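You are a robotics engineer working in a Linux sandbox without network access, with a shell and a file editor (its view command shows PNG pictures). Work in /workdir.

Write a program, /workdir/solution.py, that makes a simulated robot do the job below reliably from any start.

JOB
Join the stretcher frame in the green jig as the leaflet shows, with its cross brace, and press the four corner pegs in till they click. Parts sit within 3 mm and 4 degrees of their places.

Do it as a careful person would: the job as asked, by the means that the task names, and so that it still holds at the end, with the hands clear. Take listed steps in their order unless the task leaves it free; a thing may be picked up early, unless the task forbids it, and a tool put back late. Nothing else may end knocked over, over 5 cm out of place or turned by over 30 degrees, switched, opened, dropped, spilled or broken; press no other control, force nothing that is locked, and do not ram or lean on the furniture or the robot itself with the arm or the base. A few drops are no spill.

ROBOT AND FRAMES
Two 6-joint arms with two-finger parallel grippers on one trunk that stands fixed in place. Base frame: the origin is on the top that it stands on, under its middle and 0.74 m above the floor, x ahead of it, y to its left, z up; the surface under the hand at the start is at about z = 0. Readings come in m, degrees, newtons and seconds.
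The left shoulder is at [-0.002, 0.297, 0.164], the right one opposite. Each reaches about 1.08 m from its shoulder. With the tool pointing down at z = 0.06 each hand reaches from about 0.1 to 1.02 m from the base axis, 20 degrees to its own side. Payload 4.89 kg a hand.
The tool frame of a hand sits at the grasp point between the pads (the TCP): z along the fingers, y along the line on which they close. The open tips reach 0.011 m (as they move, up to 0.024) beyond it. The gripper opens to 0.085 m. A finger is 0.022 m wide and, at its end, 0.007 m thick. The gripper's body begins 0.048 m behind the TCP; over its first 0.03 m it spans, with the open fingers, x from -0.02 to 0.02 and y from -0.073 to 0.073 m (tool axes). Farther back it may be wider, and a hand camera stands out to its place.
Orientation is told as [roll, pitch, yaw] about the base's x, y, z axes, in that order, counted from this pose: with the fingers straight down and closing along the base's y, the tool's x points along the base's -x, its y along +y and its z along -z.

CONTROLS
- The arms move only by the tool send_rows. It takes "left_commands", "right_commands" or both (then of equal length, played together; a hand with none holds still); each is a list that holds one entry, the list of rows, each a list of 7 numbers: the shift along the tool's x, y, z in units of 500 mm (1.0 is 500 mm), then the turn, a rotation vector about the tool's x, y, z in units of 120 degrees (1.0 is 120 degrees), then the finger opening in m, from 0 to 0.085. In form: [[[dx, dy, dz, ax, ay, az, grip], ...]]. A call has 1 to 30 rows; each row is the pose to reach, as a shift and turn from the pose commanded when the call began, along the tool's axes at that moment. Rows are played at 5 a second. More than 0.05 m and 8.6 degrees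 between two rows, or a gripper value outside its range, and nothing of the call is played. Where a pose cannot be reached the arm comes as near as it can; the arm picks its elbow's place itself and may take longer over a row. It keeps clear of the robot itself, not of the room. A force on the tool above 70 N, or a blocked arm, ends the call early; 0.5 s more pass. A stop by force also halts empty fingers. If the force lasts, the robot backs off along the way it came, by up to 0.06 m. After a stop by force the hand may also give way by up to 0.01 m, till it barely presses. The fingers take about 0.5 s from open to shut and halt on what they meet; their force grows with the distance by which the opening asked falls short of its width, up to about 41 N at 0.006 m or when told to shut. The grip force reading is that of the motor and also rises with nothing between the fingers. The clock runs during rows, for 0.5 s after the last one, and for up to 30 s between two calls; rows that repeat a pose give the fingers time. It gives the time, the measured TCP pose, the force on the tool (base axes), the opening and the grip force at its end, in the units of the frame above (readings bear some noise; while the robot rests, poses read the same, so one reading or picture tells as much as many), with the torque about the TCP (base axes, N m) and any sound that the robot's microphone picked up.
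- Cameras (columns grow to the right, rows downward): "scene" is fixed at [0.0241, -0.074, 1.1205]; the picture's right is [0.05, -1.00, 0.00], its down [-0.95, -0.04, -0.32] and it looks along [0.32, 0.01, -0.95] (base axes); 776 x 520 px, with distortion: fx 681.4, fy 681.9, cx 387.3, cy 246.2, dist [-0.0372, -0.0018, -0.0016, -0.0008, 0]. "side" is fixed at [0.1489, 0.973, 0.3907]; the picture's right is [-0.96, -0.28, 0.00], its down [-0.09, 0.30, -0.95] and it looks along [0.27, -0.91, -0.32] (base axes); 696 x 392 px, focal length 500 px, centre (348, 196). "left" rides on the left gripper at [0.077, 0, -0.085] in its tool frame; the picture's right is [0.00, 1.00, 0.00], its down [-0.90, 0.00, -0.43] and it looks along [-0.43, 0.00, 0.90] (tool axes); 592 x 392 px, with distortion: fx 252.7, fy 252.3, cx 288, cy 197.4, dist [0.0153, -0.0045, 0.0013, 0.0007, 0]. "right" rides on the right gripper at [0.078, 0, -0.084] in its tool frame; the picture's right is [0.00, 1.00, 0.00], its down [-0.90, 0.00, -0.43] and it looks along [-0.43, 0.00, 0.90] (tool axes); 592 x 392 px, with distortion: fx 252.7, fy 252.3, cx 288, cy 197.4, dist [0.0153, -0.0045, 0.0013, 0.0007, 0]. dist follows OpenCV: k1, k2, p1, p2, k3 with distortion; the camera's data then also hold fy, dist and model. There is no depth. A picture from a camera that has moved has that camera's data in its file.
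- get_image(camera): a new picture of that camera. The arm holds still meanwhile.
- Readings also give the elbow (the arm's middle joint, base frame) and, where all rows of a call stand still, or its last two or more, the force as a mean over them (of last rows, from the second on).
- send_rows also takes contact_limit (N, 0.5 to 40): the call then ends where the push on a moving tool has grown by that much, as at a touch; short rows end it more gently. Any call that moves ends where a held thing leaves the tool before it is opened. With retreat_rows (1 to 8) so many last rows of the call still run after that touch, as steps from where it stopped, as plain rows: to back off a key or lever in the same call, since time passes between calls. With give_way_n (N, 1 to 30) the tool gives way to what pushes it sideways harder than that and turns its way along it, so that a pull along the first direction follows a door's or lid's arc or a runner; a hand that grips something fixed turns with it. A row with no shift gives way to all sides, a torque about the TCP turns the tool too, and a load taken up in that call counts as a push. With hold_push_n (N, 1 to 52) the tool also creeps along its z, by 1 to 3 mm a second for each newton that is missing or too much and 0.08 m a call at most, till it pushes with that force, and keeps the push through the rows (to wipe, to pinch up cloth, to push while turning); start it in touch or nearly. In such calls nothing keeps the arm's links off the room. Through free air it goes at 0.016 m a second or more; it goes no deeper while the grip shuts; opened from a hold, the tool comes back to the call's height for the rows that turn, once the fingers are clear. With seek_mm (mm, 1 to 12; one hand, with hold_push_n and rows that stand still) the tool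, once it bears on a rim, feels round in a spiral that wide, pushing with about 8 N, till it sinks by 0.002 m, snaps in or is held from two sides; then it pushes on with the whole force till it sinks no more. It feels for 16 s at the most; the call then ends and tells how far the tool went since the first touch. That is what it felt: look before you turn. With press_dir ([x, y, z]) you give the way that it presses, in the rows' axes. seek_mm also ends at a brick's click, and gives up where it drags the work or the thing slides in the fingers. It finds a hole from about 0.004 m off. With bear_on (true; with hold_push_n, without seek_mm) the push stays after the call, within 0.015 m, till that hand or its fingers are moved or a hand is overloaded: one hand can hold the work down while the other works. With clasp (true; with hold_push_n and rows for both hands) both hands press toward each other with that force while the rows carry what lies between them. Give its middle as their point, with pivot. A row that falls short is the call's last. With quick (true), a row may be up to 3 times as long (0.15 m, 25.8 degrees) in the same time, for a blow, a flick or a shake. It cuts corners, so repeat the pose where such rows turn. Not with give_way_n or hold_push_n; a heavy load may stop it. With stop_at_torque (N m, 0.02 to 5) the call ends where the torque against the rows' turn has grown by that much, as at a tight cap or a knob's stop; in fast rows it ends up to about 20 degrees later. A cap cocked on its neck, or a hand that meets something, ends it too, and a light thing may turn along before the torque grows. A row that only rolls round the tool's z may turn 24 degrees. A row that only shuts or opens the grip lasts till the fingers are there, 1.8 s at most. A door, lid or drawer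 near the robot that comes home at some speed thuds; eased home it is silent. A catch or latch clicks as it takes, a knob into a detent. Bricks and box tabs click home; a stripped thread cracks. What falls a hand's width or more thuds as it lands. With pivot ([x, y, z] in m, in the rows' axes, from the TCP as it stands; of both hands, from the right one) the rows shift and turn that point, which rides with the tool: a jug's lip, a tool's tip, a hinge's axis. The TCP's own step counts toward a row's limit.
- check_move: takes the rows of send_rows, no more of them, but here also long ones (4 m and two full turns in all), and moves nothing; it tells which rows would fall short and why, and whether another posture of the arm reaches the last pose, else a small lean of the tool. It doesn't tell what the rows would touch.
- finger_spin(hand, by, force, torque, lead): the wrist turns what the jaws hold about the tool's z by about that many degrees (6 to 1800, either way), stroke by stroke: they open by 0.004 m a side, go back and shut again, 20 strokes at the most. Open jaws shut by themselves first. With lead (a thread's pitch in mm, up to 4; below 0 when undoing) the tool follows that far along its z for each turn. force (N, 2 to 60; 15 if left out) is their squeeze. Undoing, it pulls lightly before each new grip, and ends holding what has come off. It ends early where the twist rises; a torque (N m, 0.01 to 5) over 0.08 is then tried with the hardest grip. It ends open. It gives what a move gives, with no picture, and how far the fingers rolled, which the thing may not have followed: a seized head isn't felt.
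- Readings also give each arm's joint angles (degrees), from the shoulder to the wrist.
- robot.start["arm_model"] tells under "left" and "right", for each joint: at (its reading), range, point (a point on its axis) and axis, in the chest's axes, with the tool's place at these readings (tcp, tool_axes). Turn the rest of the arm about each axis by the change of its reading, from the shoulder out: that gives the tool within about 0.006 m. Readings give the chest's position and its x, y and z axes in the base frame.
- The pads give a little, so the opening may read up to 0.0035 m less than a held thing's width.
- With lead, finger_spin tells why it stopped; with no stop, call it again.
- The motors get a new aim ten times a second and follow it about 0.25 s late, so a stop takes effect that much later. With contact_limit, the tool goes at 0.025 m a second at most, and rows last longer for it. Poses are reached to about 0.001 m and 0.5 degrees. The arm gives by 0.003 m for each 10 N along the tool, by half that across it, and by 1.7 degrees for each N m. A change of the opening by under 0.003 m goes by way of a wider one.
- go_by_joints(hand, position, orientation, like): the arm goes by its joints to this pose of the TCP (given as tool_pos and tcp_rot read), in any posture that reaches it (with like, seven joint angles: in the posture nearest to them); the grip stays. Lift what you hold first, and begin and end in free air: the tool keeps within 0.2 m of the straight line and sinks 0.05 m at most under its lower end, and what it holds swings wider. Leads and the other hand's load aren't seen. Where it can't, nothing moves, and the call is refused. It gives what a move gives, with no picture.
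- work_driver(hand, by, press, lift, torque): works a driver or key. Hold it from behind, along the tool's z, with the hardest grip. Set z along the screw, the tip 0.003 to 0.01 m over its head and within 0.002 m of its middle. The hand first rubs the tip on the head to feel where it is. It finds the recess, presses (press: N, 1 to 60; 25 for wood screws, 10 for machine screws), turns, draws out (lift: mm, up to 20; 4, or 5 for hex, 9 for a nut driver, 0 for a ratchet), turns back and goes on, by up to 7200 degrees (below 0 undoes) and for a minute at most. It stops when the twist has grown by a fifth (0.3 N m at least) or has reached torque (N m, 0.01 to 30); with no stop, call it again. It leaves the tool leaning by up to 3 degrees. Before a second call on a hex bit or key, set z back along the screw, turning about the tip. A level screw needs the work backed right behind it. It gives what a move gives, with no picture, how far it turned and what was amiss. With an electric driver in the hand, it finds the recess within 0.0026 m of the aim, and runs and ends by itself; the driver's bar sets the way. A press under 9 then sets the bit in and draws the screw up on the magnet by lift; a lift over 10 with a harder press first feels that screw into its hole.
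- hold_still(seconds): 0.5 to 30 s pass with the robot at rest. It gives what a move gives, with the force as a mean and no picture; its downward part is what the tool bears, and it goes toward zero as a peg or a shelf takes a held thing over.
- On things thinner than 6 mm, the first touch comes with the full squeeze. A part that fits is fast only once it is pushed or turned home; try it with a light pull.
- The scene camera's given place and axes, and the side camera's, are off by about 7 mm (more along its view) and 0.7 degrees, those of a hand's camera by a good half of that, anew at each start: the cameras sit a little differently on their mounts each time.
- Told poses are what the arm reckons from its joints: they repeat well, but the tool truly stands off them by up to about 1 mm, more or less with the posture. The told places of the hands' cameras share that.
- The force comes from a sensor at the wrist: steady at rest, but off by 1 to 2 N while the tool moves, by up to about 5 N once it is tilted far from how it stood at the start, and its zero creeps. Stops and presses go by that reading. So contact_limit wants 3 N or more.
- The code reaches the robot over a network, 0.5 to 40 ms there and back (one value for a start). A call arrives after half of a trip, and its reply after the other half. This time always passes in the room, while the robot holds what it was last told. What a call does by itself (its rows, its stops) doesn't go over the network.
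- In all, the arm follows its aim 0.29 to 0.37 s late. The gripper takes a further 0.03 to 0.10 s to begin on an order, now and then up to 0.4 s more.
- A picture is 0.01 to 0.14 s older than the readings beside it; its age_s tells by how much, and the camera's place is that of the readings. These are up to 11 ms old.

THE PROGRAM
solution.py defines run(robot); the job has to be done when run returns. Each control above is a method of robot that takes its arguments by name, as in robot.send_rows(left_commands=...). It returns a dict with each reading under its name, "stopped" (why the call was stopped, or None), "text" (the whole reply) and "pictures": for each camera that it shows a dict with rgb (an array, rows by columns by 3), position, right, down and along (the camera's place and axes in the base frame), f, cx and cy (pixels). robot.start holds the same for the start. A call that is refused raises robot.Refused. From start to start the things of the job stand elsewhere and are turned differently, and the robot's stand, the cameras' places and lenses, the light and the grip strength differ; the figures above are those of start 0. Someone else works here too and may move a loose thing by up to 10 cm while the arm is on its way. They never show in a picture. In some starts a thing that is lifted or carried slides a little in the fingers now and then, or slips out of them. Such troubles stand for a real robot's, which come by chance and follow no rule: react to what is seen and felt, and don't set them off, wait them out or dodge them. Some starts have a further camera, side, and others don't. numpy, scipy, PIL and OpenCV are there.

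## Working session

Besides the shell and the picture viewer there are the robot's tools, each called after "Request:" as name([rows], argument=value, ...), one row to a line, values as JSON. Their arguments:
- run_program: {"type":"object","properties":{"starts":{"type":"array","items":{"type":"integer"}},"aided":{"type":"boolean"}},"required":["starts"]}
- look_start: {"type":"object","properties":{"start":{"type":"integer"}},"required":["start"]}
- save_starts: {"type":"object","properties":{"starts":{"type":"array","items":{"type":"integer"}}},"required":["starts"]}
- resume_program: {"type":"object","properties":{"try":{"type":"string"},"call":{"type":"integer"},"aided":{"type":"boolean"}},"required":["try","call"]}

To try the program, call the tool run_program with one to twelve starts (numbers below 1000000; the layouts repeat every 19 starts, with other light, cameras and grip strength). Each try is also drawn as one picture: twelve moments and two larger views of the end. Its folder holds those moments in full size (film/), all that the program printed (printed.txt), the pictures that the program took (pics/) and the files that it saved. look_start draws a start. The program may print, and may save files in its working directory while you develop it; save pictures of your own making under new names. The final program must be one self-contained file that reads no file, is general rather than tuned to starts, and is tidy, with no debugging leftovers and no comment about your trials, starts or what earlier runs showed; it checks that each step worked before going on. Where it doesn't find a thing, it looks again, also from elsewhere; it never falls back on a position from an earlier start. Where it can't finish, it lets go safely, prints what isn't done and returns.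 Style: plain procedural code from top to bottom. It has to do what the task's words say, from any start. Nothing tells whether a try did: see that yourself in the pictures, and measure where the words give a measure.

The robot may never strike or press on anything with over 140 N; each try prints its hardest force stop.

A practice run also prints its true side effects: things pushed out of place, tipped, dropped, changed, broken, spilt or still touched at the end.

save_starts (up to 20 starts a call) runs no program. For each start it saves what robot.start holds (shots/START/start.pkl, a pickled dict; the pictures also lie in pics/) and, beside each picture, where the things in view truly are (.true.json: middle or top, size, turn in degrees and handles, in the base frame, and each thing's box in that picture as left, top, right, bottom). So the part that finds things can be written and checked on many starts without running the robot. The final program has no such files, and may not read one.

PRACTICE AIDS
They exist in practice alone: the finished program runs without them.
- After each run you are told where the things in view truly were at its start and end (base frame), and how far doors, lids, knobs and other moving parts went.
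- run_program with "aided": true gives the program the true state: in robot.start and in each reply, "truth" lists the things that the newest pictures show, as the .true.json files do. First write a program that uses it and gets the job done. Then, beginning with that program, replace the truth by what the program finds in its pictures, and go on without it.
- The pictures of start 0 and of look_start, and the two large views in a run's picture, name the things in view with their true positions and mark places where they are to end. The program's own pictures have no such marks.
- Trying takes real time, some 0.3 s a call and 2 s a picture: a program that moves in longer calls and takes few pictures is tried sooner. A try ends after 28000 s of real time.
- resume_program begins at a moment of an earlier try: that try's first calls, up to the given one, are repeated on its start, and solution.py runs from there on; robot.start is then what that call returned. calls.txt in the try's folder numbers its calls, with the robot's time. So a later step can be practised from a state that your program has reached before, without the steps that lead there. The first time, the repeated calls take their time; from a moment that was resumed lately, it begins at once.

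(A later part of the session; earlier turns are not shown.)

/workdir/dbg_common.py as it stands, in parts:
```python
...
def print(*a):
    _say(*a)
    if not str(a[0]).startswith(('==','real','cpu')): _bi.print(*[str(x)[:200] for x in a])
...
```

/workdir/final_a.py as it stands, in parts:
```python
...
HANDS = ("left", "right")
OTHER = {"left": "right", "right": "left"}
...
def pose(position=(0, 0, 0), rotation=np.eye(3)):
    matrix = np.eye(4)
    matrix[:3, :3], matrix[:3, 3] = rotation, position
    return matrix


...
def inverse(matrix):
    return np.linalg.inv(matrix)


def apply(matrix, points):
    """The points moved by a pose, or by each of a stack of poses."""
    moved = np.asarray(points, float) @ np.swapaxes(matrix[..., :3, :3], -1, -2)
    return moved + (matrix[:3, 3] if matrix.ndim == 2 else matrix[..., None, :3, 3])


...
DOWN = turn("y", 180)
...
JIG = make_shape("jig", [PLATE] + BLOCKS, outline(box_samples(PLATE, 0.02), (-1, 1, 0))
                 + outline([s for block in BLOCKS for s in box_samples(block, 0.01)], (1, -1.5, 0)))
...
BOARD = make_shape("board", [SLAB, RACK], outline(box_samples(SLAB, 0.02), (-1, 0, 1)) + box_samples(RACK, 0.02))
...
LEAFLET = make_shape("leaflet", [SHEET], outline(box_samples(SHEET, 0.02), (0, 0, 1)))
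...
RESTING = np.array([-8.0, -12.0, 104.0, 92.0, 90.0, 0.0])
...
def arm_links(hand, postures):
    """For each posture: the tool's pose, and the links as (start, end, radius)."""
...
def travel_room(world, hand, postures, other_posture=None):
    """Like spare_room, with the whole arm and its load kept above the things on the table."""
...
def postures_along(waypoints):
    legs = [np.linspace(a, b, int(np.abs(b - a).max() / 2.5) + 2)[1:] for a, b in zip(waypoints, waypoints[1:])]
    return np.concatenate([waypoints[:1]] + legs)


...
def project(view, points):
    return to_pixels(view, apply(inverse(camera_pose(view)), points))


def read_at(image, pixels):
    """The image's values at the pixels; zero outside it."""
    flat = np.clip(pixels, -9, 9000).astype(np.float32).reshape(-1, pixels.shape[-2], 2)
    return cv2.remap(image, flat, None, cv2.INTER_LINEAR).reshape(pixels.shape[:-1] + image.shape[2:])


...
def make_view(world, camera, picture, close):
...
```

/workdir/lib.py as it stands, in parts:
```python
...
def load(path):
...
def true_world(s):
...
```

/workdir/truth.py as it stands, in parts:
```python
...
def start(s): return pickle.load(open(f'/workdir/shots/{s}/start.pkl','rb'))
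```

Request:
run_program(starts=[1000,1001,1002,1003,1004,1005,1006,1007,1008,1009,1010,1011])

```text
start 1000: the program ran to its end; ended at 1040 s after 618 calls; force stops 0; side effects: none; picture: runs/038_start1000/film.png
truly, at the start (base frame, m): stretcher jig middle [0.355, -0.068, 0.028], turned -90.0 degrees; long stretcher bar middle [0.359, 0.15, 0.023], turned 0.0 degrees; short stretcher bar middle [0.285, -0.286, 0.023], turned 4.0 degrees; long stretcher bar middle [0.359, 0.218, 0.023], turned 0.0 degrees; short stretcher bar middle [0.518, -0.472, 0.016], turned 69.0 degrees; cross brace middle [0.323, 0.311, 0.023], turned -162.0 degrees; corner peg middle [0.276, -0.355, 0.028], turned 120.0 degrees; corner peg middle [0.406, -0.371, 0.028], turned -83.0 degrees; corner peg middle [0.144, -0.128, 0.014], turned 172.0 degrees; corner peg middle [0.327, -0.475, 0.014], turned -130.0 degrees; stretcher work board middle [0.359, -0.052, 0.016], turned -90.0 degrees; stretcher leaflet middle [0.627, -0.052, 0.133], turned -90.0 degrees
truly, at the end (base frame, m): stretcher jig middle [0.355, -0.068, 0.028], turned -90.0 degrees; long stretcher bar middle [0.269, -0.069, 0.043], turned -90.0 degrees; short stretcher bar middle [0.354, 0.043, 0.043], turned 1.0 degrees; long stretcher bar middle [0.44, -0.067, 0.043], turned -90.0 degrees; short stretcher bar middle [0.356, -0.18, 0.043], turned -179.0 degrees; cross brace middle [0.354, -0.068, 0.043], turned -180.0 degrees; corner peg middle [0.268, 0.042, 0.05], turned 138.0 degrees; corner peg middle [0.441, -0.178, 0.05], turned -55.0 degrees; corner peg middle [0.439, 0.044, 0.05], turned -68.0 degrees; corner peg middle [0.27, -0.18, 0.049], turned -52.0 degrees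; stretcher leaflet middle [0.627, -0.052, 0.133], turned -90.0 degrees; stretcher work board middle [0.359, -0.052, 0.016], turned -90.0 degrees
Setback: the fingers did not get the short bar.
The frame is joined, and its four pegs are pressed home.

start 1001: the program ran to its end; ended at 1097 s after 642 calls; force stops 0; side effects: none; picture: runs/038_start1001/film.png
truly, at the start (base frame, m): stretcher jig middle [0.309, 0.098, 0.028], turned -90.0 degrees; long stretcher bar middle [0.309, 0.3, 0.023], turned 0.0 degrees; short stretcher bar middle [0.478, -0.3, 0.02], turned 123.0 degrees; long stretcher bar middle [0.309, 0.368, 0.023], turned 0.0 degrees; short stretcher bar middle [0.309, -0.172, 0.023], turned 0.0 degrees; cross brace middle [0.297, 0.517, 0.018], turned 19.0 degrees; corner peg middle [0.278, -0.356, 0.014], turned 9.0 degrees; corner peg middle [0.093, -0.194, 0.008], turned -84.0 degrees; corner peg middle [0.122, -0.275, 0.014], turned -128.0 degrees; corner peg middle [0.141, -0.145, 0.014], turned -87.0 degrees; stretcher leaflet middle [0.577, 0.098, 0.133], turned -90.0 degrees; stretcher work board middle [0.309, 0.098, 0.016], turned -90.0 degrees
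truly, at the end (base frame, m): stretcher jig middle [0.309, 0.098, 0.028], turned -90.0 degrees; long stretcher bar middle [0.224, 0.098, 0.043], turned 90.0 degrees; short stretcher bar middle [0.309, -0.013, 0.043], turned -180.0 degrees; long stretcher bar middle [0.395, 0.098, 0.043], turned 90.0 degrees; short stretcher bar middle [0.309, 0.209, 0.043], turned 0.0 degrees; cross brace middle [0.309, 0.098, 0.043], turned 0.0 degrees; corner peg middle [0.223, 0.209, 0.049], turned 58.0 degrees; corner peg middle [0.224, -0.013, 0.05], turned -56.0 degrees; corner peg middle [0.395, -0.013, 0.05], turned -77.0 degrees; corner peg middle [0.395, 0.209, 0.05], turned -27.0 degrees; stretcher leaflet middle [0.577, 0.098, 0.133], turned -90.0 degrees; stretcher work board middle [0.309, 0.098, 0.016], turned -90.0 degrees
Setback: the left hand was stopped: stopped in row 8 (left hand): the held thing left the tool; the commanded pose is now the measured one.
The cross brace has left the fingers.
Setback: the right hand was stopped: stopped in row 4 (right hand): the force on the tool changed by as much as was asked; the commanded pose now lies on the row's line, as far along as the tool got.
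The frame is joined, and its four pegs are pressed home.

start 1002: the program ran to its end; ended at 1086 s after 621 calls; force stops 0; side effects: none; picture: runs/038_start1002/film.png
truly, at the start (base frame, m): stretcher jig middle [0.309, 0.098, 0.028], turned -90.0 degrees; long stretcher bar middle [0.309, 0.3, 0.023], turned 0.0 degrees; short stretcher bar middle [0.259, -0.14, 0.023], turned -165.0 degrees; long stretcher bar middle [0.317, 0.376, 0.023], turned 167.0 degrees; short stretcher bar middle [0.121, -0.088, 0.009], turned -88.0 degrees; cross brace middle [0.25, 0.49, 0.023], turned 17.0 degrees; corner peg middle [0.334, -0.347, 0.014], turned -98.0 degrees; corner peg middle [0.294, -0.223, 0.028], turned 151.0 degrees; corner peg middle [0.439, -0.276, 0.028], turned 125.0 degrees; corner peg middle [0.358, -0.211, 0.028], turned -36.0 degrees; stretcher leaflet middle [0.585, 0.094, 0.133], turned -91.0 degrees; stretcher work board middle [0.309, 0.098, 0.016], turned -90.0 degrees
truly, at the end (base frame, m): stretcher jig middle [0.309, 0.098, 0.028], turned -90.0 degrees; long stretcher bar middle [0.224, 0.098, 0.043], turned 90.0 degrees; short stretcher bar middle [0.309, 0.21, 0.043], turned -180.0 degrees; long stretcher bar middle [0.394, 0.098, 0.043], turned -90.0 degrees; short stretcher bar middle [0.309, -0.013, 0.043], turned 0.0 degrees; cross brace middle [0.309, 0.098, 0.043], turned 0.0 degrees; corner peg middle [0.224, 0.209, 0.049], turned -38.0 degrees; corner peg middle [0.395, -0.013, 0.05], turned 162.0 degrees; corner peg middle [0.394, 0.209, 0.05], turned -115.0 degrees; corner peg middle [0.224, -0.013, 0.05], turned -7.0 degrees; stretcher leaflet middle [0.585, 0.094, 0.133], turned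 -91.0 degrees; stretcher work board middle [0.309, 0.098, 0.016], turned -90.0 degrees
Setback: the fingers did not get the long bar.
Setback: the right arm was stopped: stopped in row 4 (right hand): the held thing left the tool; the commanded pose is now the measured one.
The peg has left the fingers.
The frame is joined, and its four pegs are pressed home.

start 1003: the program ran to its end; ended at 4976 s after 2506 calls; force stops 0; side effects: none; picture: runs/038_start1003/film.png
truly, at the start (base frame, m): stretcher jig middle [0.324, 0.11, 0.028], turned 88.0 degrees; long stretcher bar middle [0.309, 0.3, 0.023], turned 0.0 degrees; short stretcher bar middle [0.309, -0.104, 0.023], turned 0.0 degrees; long stretcher bar middle [0.386, 0.353, 0.023], turned -3.0 degrees; short stretcher bar middle [0.303, -0.205, 0.023], turned -8.0 degrees; cross brace middle [0.249, 0.551, 0.009], turned -168.0 degrees; corner peg middle [0.136, -0.196, 0.014], turned 89.0 degrees; corner peg middle [0.232, -0.35, 0.014], turned -71.0 degrees; corner peg middle [0.351, -0.311, 0.014], turned -149.0 degrees; corner peg middle [0.166, -0.023, 0.028], turned 71.0 degrees
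truly, at the end (base frame, m): stretcher jig middle [0.324, 0.11, 0.028], turned 88.0 degrees; long stretcher bar middle [0.309, 0.3, 0.023], turned 0.0 degrees; short stretcher bar middle [0.309, -0.104, 0.023], turned 0.0 degrees; long stretcher bar middle [0.386, 0.353, 0.023], turned -3.0 degrees; short stretcher bar middle [0.303, -0.205, 0.023], turned -8.0 degrees; cross brace middle [0.249, 0.551, 0.009], turned -168.0 degrees; corner peg middle [0.136, -0.196, 0.014], turned 89.0 degrees; corner peg middle [0.232, -0.35, 0.014], turned -71.0 degrees; corner peg middle [0.351, -0.311, 0.014], turned -149.0 degrees; corner peg middle [0.166, -0.023, 0.028], turned 71.0 degrees; stretcher leaflet middle [0.577, 0.098, 0.133], turned -90.0 degrees; stretcher work board middle [0.309, 0.098, 0.016], turned -90.0 degrees
Setback: no camera gets a view of that place.
Setback: no camera gets a view of that place.
Setback: no camera gets a view of that place.
Setback: no camera gets a view of that place.
Setback: no camera gets a view of that place.
Setback: no camera gets a view of that place.
Setback: no camera gets a view of that place.
Setback: no camera gets a view of that place.
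Setback: no camera gets a view of that place.
Setback: no camera gets a view of that place.
Setback: no camera gets a view of that place.
Setback: no camera gets a view of that place.
Setback: no camera gets a view of that place.
Setback: no camera gets a view of that place.
Setback: no camera gets a view of that place.
Setback: no camera gets a view of that place.
Setback: no camera gets a view of that place.
Setback: no camera gets a view of that place.
Setback: no camera gets a view of that place.
Setback: no camera gets a view of that place.
Setback: no camera gets a view of that place.
Setback: no camera gets a view of that place.
Setback: no camera gets a view of that place.
Setback: no camera gets a view of that place.
Setback: no camera gets a view of that place.
Setback: no camera gets a view of that place.
Setback: no camera gets a view of that place.
Setback: no camera gets a view of that place.
Setback: no camera gets a view of that place.
Setback: no camera gets a view of that place.
Setback: no camera gets a view of that place.
Setback: no camera gets a view of that place.
Setback: no camera gets a view of that place.
Setback: no camera gets a view of that place.
Setback: no camera gets a view of that place.
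Setback: no camera gets a view of that place.
Setback: no camera gets a view of that place.
Setback: no camera gets a view of that place.
Setback: no camera gets a view of that place.
Setback: no camera gets a view of that place.
Not done: 2 of 2 long bars not joined.
Not done: 1 of 1 cross braces not joined.
Not done: 2 of 2 short bars not joined.
Not done: 4 of 4 pegs not joined.

start 1004: the program ran to its end; ended at 1078 s after 646 calls; force stops 0; side effects: none; picture: runs/038_start1004/film.png
truly, at the start (base frame, m): stretcher jig middle [0.265, 0.087, 0.028], turned -173.0 degrees; long stretcher bar middle [0.286, 0.276, 0.023], turned 177.0 degrees; short stretcher bar middle [0.361, -0.102, 0.023], turned 3.0 degrees; long stretcher bar middle [0.39, 0.39, 0.023], turned 13.0 degrees; short stretcher bar middle [0.307, -0.345, 0.009], turned -176.0 degrees; cross brace middle [0.315, 0.517, 0.009], turned 179.0 degrees; corner peg middle [0.135, -0.254, 0.014], turned 150.0 degrees; corner peg middle [0.244, -0.168, 0.028], turned 21.0 degrees; corner peg middle [0.305, -0.169, 0.028], turned -105.0 degrees; corner peg middle [0.483, -0.201, 0.014], turned 114.0 degrees; stretcher leaflet middle [0.586, 0.116, 0.133], turned -90.0 degrees; stretcher work board middle [0.309, 0.098, 0.016], turned -90.0 degrees
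truly, at the end (base frame, m): stretcher jig middle [0.265, 0.087, 0.028], turned -173.0 degrees; long stretcher bar middle [0.275, 0.002, 0.043], turned 7.0 degrees; short stretcher bar middle [0.155, 0.073, 0.043], turned 97.0 degrees; long stretcher bar middle [0.254, 0.171, 0.043], turned 7.0 degrees; short stretcher bar middle [0.375, 0.1, 0.043], turned 97.0 degrees; cross brace middle [0.265, 0.087, 0.043], turned 97.0 degrees; corner peg middle [0.364, 0.185, 0.049], turned -164.0 degrees; corner peg middle [0.385, 0.016, 0.05], turned 45.0 degrees; corner peg middle [0.144, 0.158, 0.05], turned -93.0 degrees; corner peg middle [0.165, -0.011, 0.049], turned 151.0 degrees; stretcher leaflet middle [0.586, 0.116, 0.133], turned -90.0 degrees; stretcher work board middle [0.309, 0.098, 0.016], turned -90.0 degrees
Setback: the left hand was stopped: stopped in row 8 (left hand): the held thing left the tool; the commanded pose is now the measured one.
The cross brace has left the fingers.
A short bar is not in its seat.
The frame is joined, and its four pegs are pressed home.

start 1005: the program ran to its end; ended at 936 s after 545 calls; force stops 0; side effects: none; picture: runs/038_start1005/film.png
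truly, at the start (base frame, m): stretcher jig middle [0.359, 0.098, 0.028], turned -90.0 degrees; long stretcher bar middle [0.359, 0.3, 0.023], turned 0.0 degrees; short stretcher bar middle [0.359, -0.104, 0.023], turned 0.0 degrees; long stretcher bar middle [0.359, 0.368, 0.023], turned 0.0 degrees; short stretcher bar middle [0.376, -0.361, 0.009], turned -5.0 degrees; cross brace middle [0.41, 0.501, 0.022], turned 30.0 degrees; corner peg middle [0.447, -0.297, 0.028], turned 174.0 degrees; corner peg middle [0.189, -0.271, 0.014], turned -44.0 degrees; corner peg middle [0.235, -0.23, 0.028], turned -25.0 degrees; corner peg middle [0.174, -0.185, 0.014], turned 139.0 degrees; stretcher leaflet middle [0.627, 0.098, 0.133], turned -90.0 degrees; stretcher work board middle [0.359, 0.098, 0.016], turned -90.0 degrees
truly, at the end (base frame, m): stretcher jig middle [0.359, 0.098, 0.028], turned -90.0 degrees; long stretcher bar middle [0.444, 0.098, 0.043], turned -90.0 degrees; short stretcher bar middle [0.359, -0.013, 0.043], turned 0.0 degrees; long stretcher bar middle [0.273, 0.098, 0.043], turned 90.0 degrees; short stretcher bar middle [0.359, 0.209, 0.043], turned 0.0 degrees; cross brace middle [0.359, 0.098, 0.043], turned 0.0 degrees; corner peg middle [0.274, -0.013, 0.05], turned -66.0 degrees; corner peg middle [0.444, -0.013, 0.049], turned -3.0 degrees; corner peg middle [0.273, 0.209, 0.05], turned 20.0 degrees; corner peg middle [0.445, 0.209, 0.05], turned -155.0 degrees; stretcher leaflet middle [0.627, 0.098, 0.133], turned -90.0 degrees; stretcher work board middle [0.359, 0.098, 0.016], turned -90.0 degrees
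The frame is joined, and its four pegs are pressed home.

start 1006: the program ran to its end; ended at 1040 s after 614 calls; force stops 0; side effects: none; picture: runs/038_start1006/film.png
truly, at the start (base frame, m): stretcher jig middle [0.268, 0.094, 0.028], turned -2.0 degrees; long stretcher bar middle [0.309, 0.3, 0.023], turned 0.0 degrees; short stretcher bar middle [0.309, -0.104, 0.023], turned 0.0 degrees; long stretcher bar middle [0.309, 0.368, 0.023], turned 0.0 degrees; short stretcher bar middle [0.309, -0.172, 0.023], turned 0.0 degrees; cross brace middle [0.372, 0.526, 0.011], turned 4.0 degrees; corner peg middle [0.36, -0.337, 0.014], turned -19.0 degrees; corner peg middle [0.486, -0.228, 0.014], turned 79.0 degrees; corner peg middle [0.171, -0.16, 0.028], turned 34.0 degrees; corner peg middle [0.478, -0.161, 0.014], turned -30.0 degrees; stretcher leaflet middle [0.577, 0.098, 0.133], turned -90.0 degrees; stretcher work board middle [0.309, 0.098, 0.016], turned -90.0 degrees
truly, at the end (base frame, m): stretcher jig middle [0.268, 0.094, 0.028], turned -2.0 degrees; long stretcher bar middle [0.265, 0.009, 0.043], turned -2.0 degrees; short stretcher bar middle [0.156, 0.097, 0.043], turned 88.0 degrees; long stretcher bar middle [0.27, 0.18, 0.043], turned 178.0 degrees; short stretcher bar middle [0.379, 0.091, 0.043], turned -92.0 degrees; cross brace middle [0.268, 0.094, 0.043], turned -92.0 degrees; corner peg middle [0.16, 0.183, 0.05], turned 175.0 degrees; corner peg middle [0.154, 0.012, 0.05], turned 119.0 degrees; corner peg middle [0.381, 0.177, 0.05], turned 85.0 degrees; corner peg middle [0.376, 0.006, 0.05], turned -49.0 degrees; stretcher leaflet middle [0.577, 0.098, 0.133], turned -90.0 degrees;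 stretcher work board middle [0.309, 0.098, 0.016], turned -90.0 degrees
Setback: the fingers did not get the cross brace.
The frame is joined, and its four pegs are pressed home.

start 1007: the program ran to its end; ended at 1029 s after 622 calls; force stops 0; side effects: none; picture: runs/038_start1007/film.png
truly, at the start (base frame, m): stretcher jig middle [0.359, 0.048, 0.028], turned -90.0 degrees; long stretcher bar middle [0.359, 0.25, 0.023], turned 0.0 degrees; short stretcher bar middle [0.337, -0.227, 0.023], turned -158.0 degrees; long stretcher bar middle [0.292, 0.309, 0.023], turned 178.0 degrees; short stretcher bar middle [0.451, -0.409, 0.009], turned 165.0 degrees; cross brace middle [0.428, 0.478, 0.011], turned -6.0 degrees; corner peg middle [0.536, -0.336, 0.014], turned -52.0 degrees; corner peg middle [0.174, -0.255, 0.014], turned -154.0 degrees; corner peg middle [0.171, -0.176, 0.014], turned -147.0 degrees; corner peg middle [0.306, -0.393, 0.014], turned -133.0 degrees; stretcher leaflet middle [0.632, 0.051, 0.133], turned -91.0 degrees; stretcher work board middle [0.359, 0.048, 0.016], turned -90.0 degrees
truly, at the end (base frame, m): stretcher jig middle [0.359, 0.048, 0.028], turned -90.0 degrees; long stretcher bar middle [0.273, 0.048, 0.043], turned -90.0 degrees; short stretcher bar middle [0.359, -0.063, 0.043], turned 180.0 degrees; long stretcher bar middle [0.445, 0.048, 0.043], turned 90.0 degrees; short stretcher bar middle [0.359, 0.159, 0.043], turned -180.0 degrees; cross brace middle [0.358, 0.048, 0.043], turned -180.0 degrees; corner peg middle [0.445, -0.063, 0.05], turned -8.0 degrees; corner peg middle [0.445, 0.159, 0.05], turned -103.0 degrees; corner peg middle [0.273, 0.159, 0.05], turned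 73.0 degrees; corner peg middle [0.273, -0.063, 0.049], turned -107.0 degrees; stretcher leaflet middle [0.632, 0.051, 0.133], turned -91.0 degrees
Setback: the fingers did not get the peg.
The frame is joined, and its four pegs are pressed home.

start 1008: the program ran to its end; ended at 982 s after 565 calls; force stops 0; side effects: none; picture: runs/038_start1008/film.png
truly, at the start (base frame, m): stretcher jig middle [0.309, 0.098, 0.028], turned -90.0 degrees; long stretcher bar middle [0.241, 0.311, 0.023], turned -175.0 degrees; short stretcher bar middle [0.371, -0.177, 0.023], turned -18.0 degrees; long stretcher bar middle [0.309, 0.368, 0.023], turned 0.0 degrees; short stretcher bar middle [0.315, -0.352, 0.009], turned -6.0 degrees; cross brace middle [0.29, 0.523, 0.019], turned -119.0 degrees; corner peg middle [0.203, -0.172, 0.028], turned 111.0 degrees; corner peg middle [0.246, -0.19, 0.028], turned 166.0 degrees; corner peg middle [0.143, -0.067, 0.014], turned -68.0 degrees; corner peg middle [0.186, -0.342, 0.014], turned -96.0 degrees; stretcher leaflet middle [0.582, 0.109, 0.133], turned -90.0 degrees; stretcher work board middle [0.309, 0.098, 0.016], turned -90.0 degrees
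truly, at the end (base frame, m): stretcher jig middle [0.309, 0.098, 0.028], turned -90.0 degrees; long stretcher bar middle [0.394, 0.098, 0.043], turned 90.0 degrees; short stretcher bar middle [0.308, -0.013, 0.043], turned 0.0 degrees; long stretcher bar middle [0.223, 0.098, 0.043], turned 90.0 degrees; short stretcher bar middle [0.308, 0.209, 0.043], turned 0.0 degrees; cross brace middle [0.308, 0.098, 0.043], turned 180.0 degrees; corner peg middle [0.394, -0.013, 0.05], turned 134.0 degrees; corner peg middle [0.223, -0.013, 0.05], turned 173.0 degrees; corner peg middle [0.394, 0.209, 0.05], turned -96.0 degrees; corner peg middle [0.223, 0.209, 0.05], turned 110.0 degrees; stretcher leaflet middle [0.582, 0.109, 0.133], turned -90.0 degrees; stretcher work board middle [0.309, 0.098, 0.016], turned -90.0 degrees
Setback: the right hand was stopped: stopped in row 4 (right hand): the force on the tool changed by as much as was asked; the commanded pose now lies on the row's line, as far along as the tool got.
The frame is joined, and its four pegs are pressed home.

start 1009: the program ran to its end; ended at 1075 s after 613 calls; force stops 0; side effects: none; picture: runs/038_start1009/film.png
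truly, at the start (base frame, m): stretcher jig middle [0.359, 0.048, 0.028], turned -90.0 degrees; long stretcher bar middle [0.359, 0.25, 0.023], turned 0.0 degrees; short stretcher bar middle [0.359, -0.154, 0.023], turned 0.0 degrees; long stretcher bar middle [0.359, 0.318, 0.023], turned 0.0 degrees; short stretcher bar middle [0.503, -0.326, 0.023], turned -84.0 degrees; cross brace middle [0.283, 0.414, 0.023], turned 157.0 degrees; corner peg middle [0.177, -0.015, 0.014], turned -9.0 degrees; corner peg middle [0.208, -0.116, 0.028], turned 153.0 degrees; corner peg middle [0.221, -0.388, 0.014], turned 173.0 degrees; corner peg middle [0.344, -0.364, 0.014], turned -36.0 degrees; stretcher leaflet middle [0.632, 0.062, 0.133], turned -89.0 degrees; stretcher work board middle [0.359, 0.048, 0.016], turned -90.0 degrees
truly, at the end (base frame, m): stretcher jig middle [0.359, 0.048, 0.028], turned -90.0 degrees; long stretcher bar middle [0.273, 0.048, 0.043], turned -90.0 degrees; short stretcher bar middle [0.359, -0.063, 0.043], turned 0.0 degrees; long stretcher bar middle [0.445, 0.048, 0.043], turned -90.0 degrees; short stretcher bar middle [0.359, 0.159, 0.043], turned 180.0 degrees; cross brace middle [0.359, 0.048, 0.043], turned 0.0 degrees; corner peg middle [0.444, -0.063, 0.05], turned -29.0 degrees; corner peg middle [0.273, -0.063, 0.05], turned 152.0 degrees; corner peg middle [0.274, 0.159, 0.049], turned -80.0 degrees; corner peg middle [0.445, 0.159, 0.05], turned 53.0 degrees; stretcher leaflet middle [0.632, 0.062, 0.133], turned -89.0 degrees
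Setback: the right hand was stopped: stopped in row 6 (right hand): the force on the tool changed by as much as was asked; the commanded pose now lies on the row's line, as far along as the tool got.
The frame is joined, and its four pegs are pressed home.

start 1010: the program ran to its end; ended at 976 s after 566 calls; force stops 0; side effects: none; picture: runs/038_start1010/film.png
truly, at the start (base frame, m): stretcher jig middle [0.359, 0.098, 0.028], turned -90.0 degrees; long stretcher bar middle [0.35, 0.524, 0.009], turned 176.0 degrees; short stretcher bar middle [0.392, -0.157, 0.023], turned 8.0 degrees; long stretcher bar middle [0.359, 0.368, 0.023], turned 0.0 degrees; short stretcher bar middle [0.194, -0.319, 0.009], turned -15.0 degrees; cross brace middle [0.283, 0.455, 0.023], turned -169.0 degrees; corner peg middle [0.545, -0.241, 0.014], turned 42.0 degrees; corner peg middle [0.459, -0.079, 0.028], turned -155.0 degrees; corner peg middle [0.342, -0.347, 0.008], turned -60.0 degrees; corner peg middle [0.436, -0.24, 0.028], turned -108.0 degrees; stretcher leaflet middle [0.634, 0.133, 0.133], turned -90.0 degrees
truly, at the end (base frame, m): stretcher jig middle [0.359, 0.098, 0.028], turned -90.0 degrees; long stretcher bar middle [0.445, 0.098, 0.043], turned 90.0 degrees; short stretcher bar middle [0.359, -0.014, 0.043], turned 0.0 degrees; long stretcher bar middle [0.274, 0.098, 0.043], turned 90.0 degrees; short stretcher bar middle [0.359, 0.209, 0.043], turned 0.0 degrees; cross brace middle [0.359, 0.098, 0.043], turned 180.0 degrees; corner peg middle [0.273, 0.209, 0.05], turned 100.0 degrees; corner peg middle [0.274, -0.013, 0.05], turned -123.0 degrees; corner peg middle [0.444, 0.209, 0.049], turned -92.0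 degrees; corner peg middle [0.445, -0.013, 0.05], turned -158.0 degrees; stretcher leaflet middle [0.634, 0.133, 0.133], turned -90.0 degrees; stretcher work board middle [0.359, 0.098, 0.016], turned -90.0 degrees
The frame is joined, and its four pegs are pressed home.

start 1011: the program ran to its end; ended at 947 s after 566 calls; force stops 0; side effects: none; picture: runs/038_start1011/film.png
truly, at the start (base frame, m): stretcher jig middle [0.309, 0.098, 0.028], turned -90.0 degrees; long stretcher bar middle [0.309, 0.3, 0.023], turned 0.0 degrees; short stretcher bar middle [0.309, -0.104, 0.023], turned 0.0 degrees; long stretcher bar middle [0.309, 0.368, 0.023], turned 0.0 degrees; short stretcher bar middle [0.352, -0.163, 0.023], turned -177.0 degrees; cross brace middle [0.378, 0.495, 0.023], turned 18.0 degrees; corner peg middle [0.492, -0.203, 0.014], turned 20.0 degrees; corner peg middle [0.187, -0.311, 0.014], turned -62.0 degrees; corner peg middle [0.444, -0.336, 0.014], turned -178.0 degrees; corner peg middle [0.134, -0.281, 0.014], turned 16.0 degrees; stretcher leaflet middle [0.577, 0.098, 0.133], turned -90.0 degrees; stretcher work board middle [0.309, 0.098, 0.016], turned -90.0 degrees
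truly, at the end (base frame, m): stretcher jig middle [0.309, 0.098, 0.028], turned -90.0 degrees; long stretcher bar middle [0.224, 0.098, 0.043], turned 90.0 degrees; short stretcher bar middle [0.31, -0.013, 0.043], turned 0.0 degrees; long stretcher bar middle [0.394, 0.098, 0.043], turned 90.0 degrees; short stretcher bar middle [0.309, 0.209, 0.043], turned 180.0 degrees; cross brace middle [0.309, 0.098, 0.043], turned 0.0 degrees; corner peg middle [0.224, -0.013, 0.05], turned 55.0 degrees; corner peg middle [0.395, -0.013, 0.05], turned -31.0 degrees; corner peg middle [0.224, 0.209, 0.049], turned -107.0 degrees; corner peg middle [0.394, 0.209, 0.05], turned 108.0 degrees; stretcher leaflet middle [0.577, 0.098, 0.133], turned -90.0 degrees; stretcher work board middle [0.309, 0.098, 0.016], turned -90.0 degrees
Setback: the fingers did not get the cross brace.
The frame is joined, and its four pegs are pressed home.
```

```bash
cd /workdir; ls runs/038_start1003/pics | head -30; ls runs/038_start1003/pics | wc -l; head -70 runs/038_start1003/calls.txt | grep -n image; python - <<'E'
import cv2,glob,numpy as np
f=sorted(glob.glob('/workdir/runs/038_start1003/pics/*scene*.png'))[:4]; print(f)
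ims=[cv2.imread(x) for x in f]
cv2.imwrite('/workdir/tmp/a.png',np.vstack([np.hstack(ims[:2]),np.hstack(ims[2:4])]))
E
```

```text
000_left.json
000_left.png
000_right.json
000_right.png
000_scene.json
000_scene.png
000_side.json
000_side.png
006_scene.json
006_scene.png
009_left.json
009_left.png
014_left.json
014_left.png
018_left.json
018_left.png
021_left.json
021_left.png
081_scene.json
081_scene.png
084_left.json
084_left.png
089_left.json
089_left.png
095_left.json
095_left.png
1002_left.json
1002_left.png
1005_left.json
1005_left.png
408
5:5 13.3 s get_image
8:8 16.5 s get_image
12:12 25.0 s get_image
15:15 29.0 s get_image
18:18 33.3 s get_image
66:66 130.2 s get_image
69:69 133.4 s get_image
['/workdir/runs/038_start1003/pics/000_scene.png', '/workdir/runs/038_start1003/pics/006_scene.png', '/workdir/runs/038_start1003/pics/081_scene.png', '/workdir/runs/038_start1003/pics/1053_scene.png']
```

Request:
save_starts(starts=[1003])

```text
shots/1003: start.pkl, pics/000_scene.true.json, pics/000_right.true.json, pics/000_left.true.json, pics/000_side.true.json
```

View /workdir/tmp/a.png

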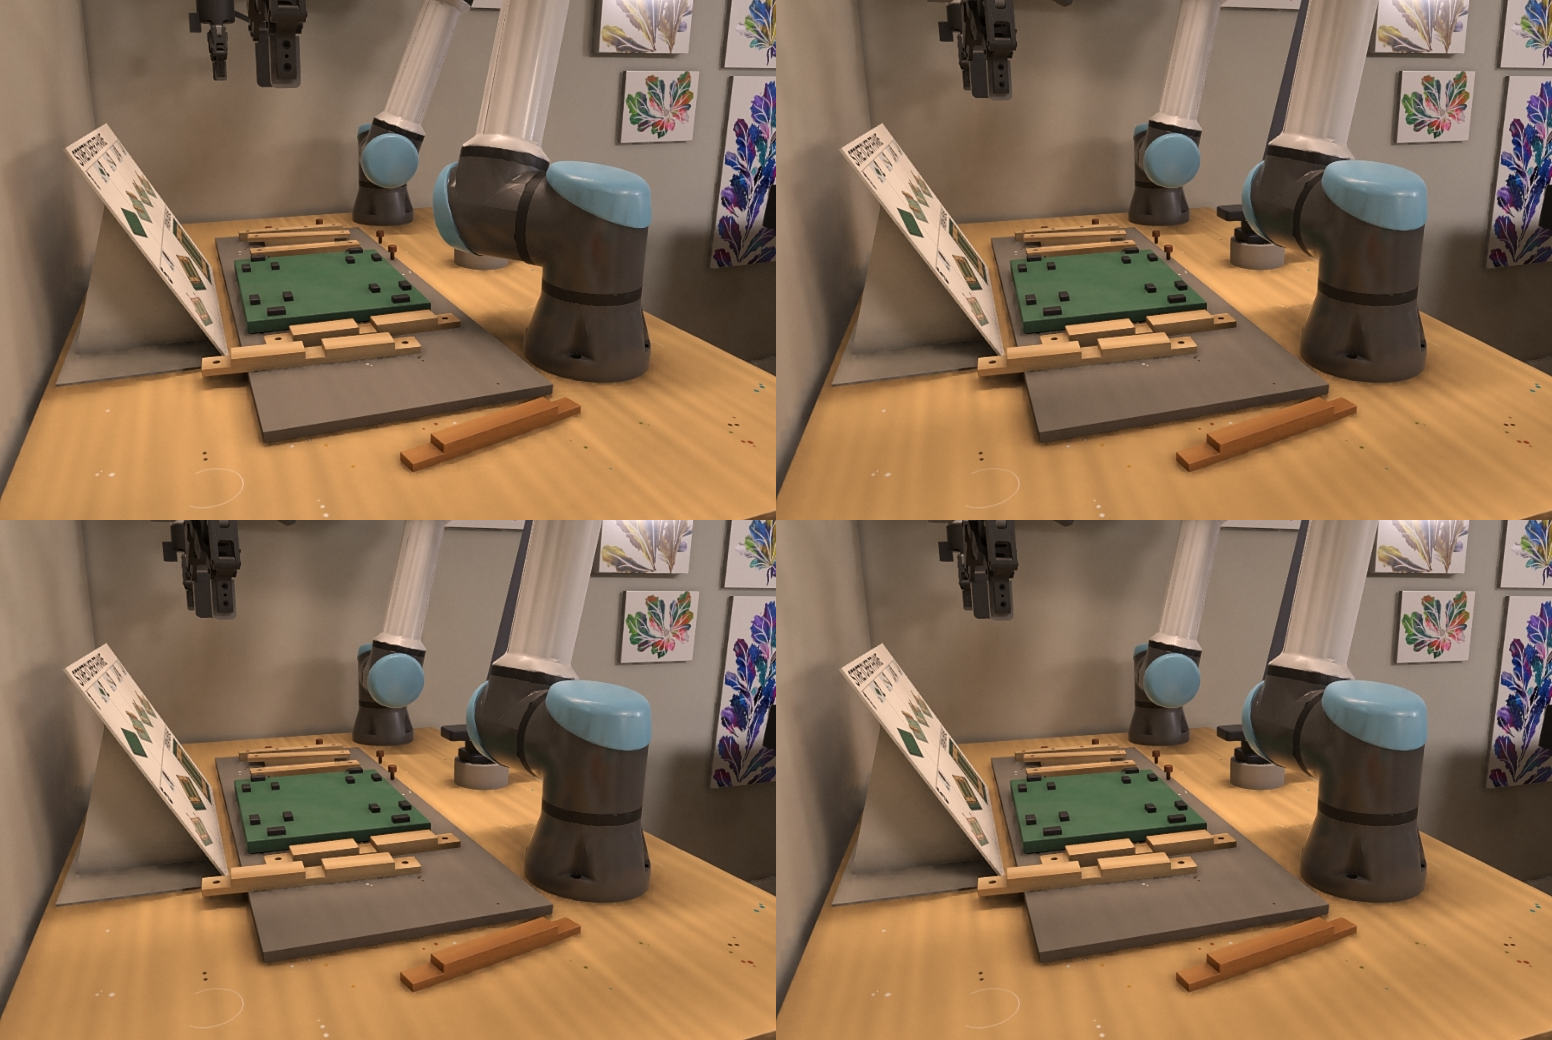

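```bash
cd /workdir; sed -n 1,75p runs/038_start1003/calls.txt | awk '{printf "%s %s %s; ", $1,$2,$4}'; echo; cat runs/038_start1003/pics/006_scene.json | head -c 900; echo; cat runs/038_start1003/pics/021_left.json | head -c 900
```

```text
1 1.3 send_rows; 2 8.8 send_rows; 3 10.0 send_rows; 4 13.3 send_rows; 5 13.3 get_image; 6 14.0 check_move; 7 16.4 send_rows; 8 16.5 get_image; 9 17.1 check_move; 10 21.3 send_rows; 11 24.9 send_rows; 12 25.0 get_image; 13 25.2 check_move; 14 29.0 send_rows; 15 29.0 get_image; 16 29.3 check_move; 17 33.3 send_rows; 18 33.3 get_image; 19 33.6 check_move; 20 38.0 send_rows; 21 41.4 send_rows; 22 41.5 check_move; 23 45.8 send_rows; 24 48.8 send_rows; 25 49.0 check_move; 26 53.2 send_rows; 27 56.3 send_rows; 28 57.5 send_rows; 29 57.6 check_move; 30 61.9 send_rows; 31 64.9 send_rows; 32 66.1 send_rows; 33 66.3 check_move; 34 70.5 send_rows; 35 73.6 send_rows; 36 74.8 send_rows; 37 74.9 check_move; 38 79.2 send_rows; 39 82.2 send_rows; 40 83.4 send_rows; 41 83.7 check_move; 42 87.9 send_rows; 43 90.9 send_rows; 44 92.1 send_rows; 45 92.3 check_move; 46 96.5 send_rows; 47 99.5 send_rows; 48 100.8 send_rows; 49 101.0 check_move; 50 105.2 send_rows; 51 108.3 send_rows; 52 108.4 check_move; 53 112.7 send_rows; 54 115.7 send_rows; 55 115.9 check_move; 56 117.1 send_rows; 57 117.3 check_move; 58 118.5 send_rows; 59 118.8 check_move; 60 120.0 send_rows; 61 121.6 hold_still; 62 121.7 check_move; 63 125.9 send_rows; 64 128.9 send_rows; 65 130.1 send_rows; 66 130.2 get_image; 67 130.9 check_move; 68 133.4 send_rows; 69 133.4 get_image; 70 134.0 check_move; 71 138.3 send_rows; 72 141.9 send_rows; 73 141.9 get_image; 74 142.2 check_move; 75 146.4 send_rows; 
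{"position": [0.5108, 1.0369, 0.3323], "right": [-0.9495, 0.3137, 0.0], "down": [0.0821, 0.2486, -0.9651], "along": [-0.3028, -0.9164, -0.2618], "f": 641.5, "cx": 387.3, "cy": 246.2, "fy": 642.0, "dist": [-0.0372, -0.0018, -0.0016, -0.0008, 0], "model": "radial", "age_s": 0.09}
{"position": [0.4536, 0.1428, 0.3112], "right": [0.2548, -0.967, -0.0037], "down": [-0.7343, -0.196, 0.65], "along": [-0.6293, -0.1629, -0.7599], "f": 252.7, "cx": 288.0, "cy": 197.4, "fy": 252.3, "dist": [0.0153, -0.0045, 0.0013, 0.0007, 0], "model": "radial", "age_s": 0.049}
```

Request:
save_starts(starts=[20011,31377,45002,58113,67890,71234,88008,99173,123456,234567,345678,456789,567890,678901,789012,890123,901234,999999,500000,250001])

```text
shots/20011: start.pkl, pics/000_scene.true.json, pics/000_right.true.json, pics/000_left.true.json, pics/000_side.true.json
shots/31377: start.pkl, pics/000_scene.true.json, pics/000_right.true.json, pics/000_left.true.json, pics/000_side.true.json
shots/45002: start.pkl, pics/000_scene.true.json, pics/000_right.true.json, pics/000_left.true.json, pics/000_side.true.json
shots/58113: start.pkl, pics/000_scene.true.json, pics/000_right.true.json, pics/000_left.true.json, pics/000_side.true.json
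shots/67890: start.pkl, pics/000_scene.true.json, pics/000_right.true.json, pics/000_left.true.json, pics/000_side.true.json
shots/71234: start.pkl, pics/000_scene.true.json, pics/000_right.true.json, pics/000_left.true.json, pics/000_side.true.json
shots/88008: start.pkl, pics/000_scene.true.json, pics/000_right.true.json, pics/000_left.true.json, pics/000_side.true.json
shots/99173: start.pkl, pics/000_scene.true.json, pics/000_right.true.json, pics/000_left.true.json, pics/000_side.true.json
shots/123456: start.pkl, pics/000_scene.true.json, pics/000_right.true.json, pics/000_left.true.json, pics/000_side.true.json
shots/234567: start.pkl, pics/000_scene.true.json, pics/000_right.true.json, pics/000_left.true.json, pics/000_side.true.json
shots/345678: start.pkl, pics/000_scene.true.json, pics/000_right.true.json, pics/000_left.true.json, pics/000_side.true.json
shots/456789: start.pkl, pics/000_scene.true.json, pics/000_right.true.json, pics/000_left.true.json, pics/000_side.true.json
shots/567890: start.pkl, pics/000_scene.true.json, pics/000_right.true.json, pics/000_left.true.json, pics/000_side.true.json
shots/678901: start.pkl, pics/000_scene.true.json, pics/000_right.true.json, pics/000_left.true.json, pics/000_side.true.json
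shots/789012: start.pkl, pics/000_scene.true.json, pics/000_right.true.json, pics/000_left.true.json, pics/000_side.true.json
shots/890123: start.pkl, pics/000_scene.true.json, pics/000_right.true.json, pics/000_left.true.json, pics/000_side.true.json
shots/901234: start.pkl, pics/000_scene.true.json, pics/000_right.true.json, pics/000_left.true.json, pics/000_side.true.json
shots/999999: start.pkl, pics/000_scene.true.json, pics/000_right.true.json, pics/000_left.true.json, pics/000_side.true.json
shots/500000: start.pkl, pics/000_scene.true.json, pics/000_right.true.json, pics/000_left.true.json, pics/000_side.true.json
shots/250001: start.pkl, pics/000_scene.true.json, pics/000_right.true.json, pics/000_left.true.json, pics/000_side.true.json
```

```bash
cd /workdir; python - <<'E'
import glob,json,re,numpy as np
R={}
for f in glob.glob('shots/*/pics/000_scene.json')+glob.glob('runs/*/pics/000_scene.json'):
    if f.startswith('runs') and not (open(f.replace('pics/000_scene.json','calls.txt')).readline().split()+['0','0'])[1].startswith(('0','1')): continue
    m=re.search(r'(?:shots/|start)(\d+)',f); j=json.load(open(f)); R[int(m.group(1))]=j['position']+j['along']+[j['f']]
A=np.array(list(R.values())); print(len(A)); np.set_printoptions(precision=2,suppress=True,linewidth=150)
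for q in (0,2,10,50,90,98,100): print(q,np.percentile(A,q,axis=0))
for s,r in sorted(R.items()):
    if r[5]>-0.8: print(s,np.array(r))
E
```

```text
Traceback (most recent call last):
  File "<stdin>", line 4, in <module>
FileNotFoundError: [Errno 2] No such file or directory: 'runs/033_start71/calls.txt'
```

```bash
cd /workdir; python - <<'E'
import glob,json,re,numpy as np
R={}
for f in glob.glob('shots/*/pics/000_scene.json')+glob.glob('runs/*/pics/000_scene.json'):
    m=re.search(r'(?:shots/|start)(\d+)',f)
    if not m: continue
    j=json.load(open(f)); R[int(m.group(1))]=j['position']+j['along']+[j['f']]
A=np.array(list(R.values())); print(len(A)); np.set_printoptions(precision=2,suppress=True,linewidth=150)
for q in (0,2,10,50,90,98,100): print(q,np.percentile(A,q,axis=0))
for s,r in sorted(R.items()):
    if r[5]>-0.8: print(s,np.array(r))
E
```

```text
149
0 [ -0.19  -0.25   0.33  -0.32  -0.92  -1.   383.5 ]
2 [ -0.15  -0.22   1.02  -0.28  -0.21  -1.   511.78]
10 [ -0.06  -0.19   1.07   0.07  -0.1   -0.99 536.8 ]
50 [  0.03  -0.04   1.11   0.27   0.02  -0.96 649.5 ]
90 [  0.25   0.11   1.16   0.38   0.14  -0.91 703.6 ]
98 [  0.54   0.19   1.42   0.47   0.22  -0.88 703.6 ]
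100 [  0.61   1.04   1.51   0.48   0.29  -0.26 703.6 ]
1003 [  0.51   1.04   0.33  -0.3   -0.92  -0.26 641.5 ]
```

```bash
cd /workdir; cat > tmp/s74.py <<'E'
import sys; sys.path.insert(0,'/workdir')
from lib import *
TW={s:true_world(s) for s in range(19)}
def rd(w,P):
    r=dict(w.readings)
    for h in HANDS:
        t=arm_links(h,P[h])[0][0]; r[h+'_tool_pos']=t[:3,3]; r[h+'_tcp_rot']=Rotation.from_matrix((t@inverse(DOWN))[:3,:3]).as_euler('xyz',degrees=True)
    return r
for LO in ([(2,-25,85,52,90,0),(2,-25,85,82,90,0)],[(0,-20,75,45,90,0),(0,-20,75,75,90,0)],[(0,-15,70,40,90,0),(0,-15,70,70,90,0)],[(0,-20,75,50,90,0),(0,-20,75,78,90,0)]):
    LO=np.array(LO,float); path=postures_along(np.array([RESTING,*LO,RESTING]))
    print(LO.tolist(),arm_links('left',LO)[0][:,:3,3].round(2).tolist(),arm_links('left',LO)[0][:,:3,2].round(2).tolist())
    gaps=[];cov=[]
    for s,w in TW.items():
        w.room_margin=0; V=[]
        for h in HANDS:
            gaps.append(travel_room(w,h,path,RESTING).min(1))
            if s in (0,3,5,12,14):
              for p in LO:
                w.readings=rd(w,{h:p,OTHER[h]:RESTING}); V.append(make_view(w,h,w.robot.start['pictures'][h],False))
        if V:
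            f=lambda pts:np.round(np.sum([read_at(v.free,project(v,pts))>0.9 for v in V],axis=0).clip(0,2).mean(),2)
            by=w.board.pose[1,3]
            cov.append([f(apply(w.jig.pose,JIG.samples[:,0])),f(apply(w.board.pose,BOARD.samples[:,0])),f(apply(w.leaflet.pose,LEAFLET.samples[:,0])),
              f(np.array([(x,w.right_wall,0) for x in np.linspace(0.2,0.65,20)])),f(np.array([(w.far_wall,by+k*y,0) for y in np.linspace(0.3,0.55,10) for k in(1,-1)]))])
    print('  gaps',(np.min(gaps,axis=0)*1000).round()); print('  views on jig board leaflet right far',np.min(cov,axis=0))
E
python tmp/s74.py
```

```text
[[2.0, -25.0, 85.0, 52.0, 90.0, 0.0], [2.0, -25.0, 85.0, 82.0, 90.0, 0.0]] [[0.28, 0.28, 0.49], [0.4, 0.27, 0.56]] [[-0.14, 0.0, -0.99], [0.37, -0.01, -0.93]]
  gaps [ 20. 161. 140. 145.  82. 231.  88. 369. 469. 208.  44.]
  views on jig board leaflet right far [2.   1.81 2.   1.25 1.85]
[[0.0, -20.0, 75.0, 45.0, 90.0, 0.0], [0.0, -20.0, 75.0, 75.0, 90.0, 0.0]] [[0.29, 0.29, 0.53], [0.41, 0.29, 0.59]] [[-0.17, -0.0, -0.98], [0.34, -0.0, -0.94]]
  gaps [ 20. 161. 140. 147.  82. 226.  81. 369. 481. 208.  44.]
  views on jig board leaflet right far [2.   1.85 2.   1.25 1.85]
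[[0.0, -15.0, 70.0, 40.0, 90.0, 0.0], [0.0, -15.0, 70.0, 70.0, 90.0, 0.0]] [[0.31, 0.29, 0.54], [0.43, 0.29, 0.59]] [[-0.26, -0.0, -0.97], [0.26, -0.0, -0.97]]
  gaps [ 20. 161. 140. 155.  82. 215.  76. 369. 481. 208.  44.]
  views on jig board leaflet right far [2.   1.89 1.97 1.2  1.85]
[[0.0, -20.0, 75.0, 50.0, 90.0, 0.0], [0.0, -20.0, 75.0, 78.0, 90.0, 0.0]] [[0.31, 0.29, 0.54], [0.42, 0.29, 0.6]] [[-0.09, -0.0, -1.0], [0.39, -0.0, -0.92]]
  gaps [ 20. 161. 140. 147.  82. 237.  86. 369. 481. 208.  44.]
  views on jig board leaflet right far [2.   1.81 2.   1.3  1.85]
```

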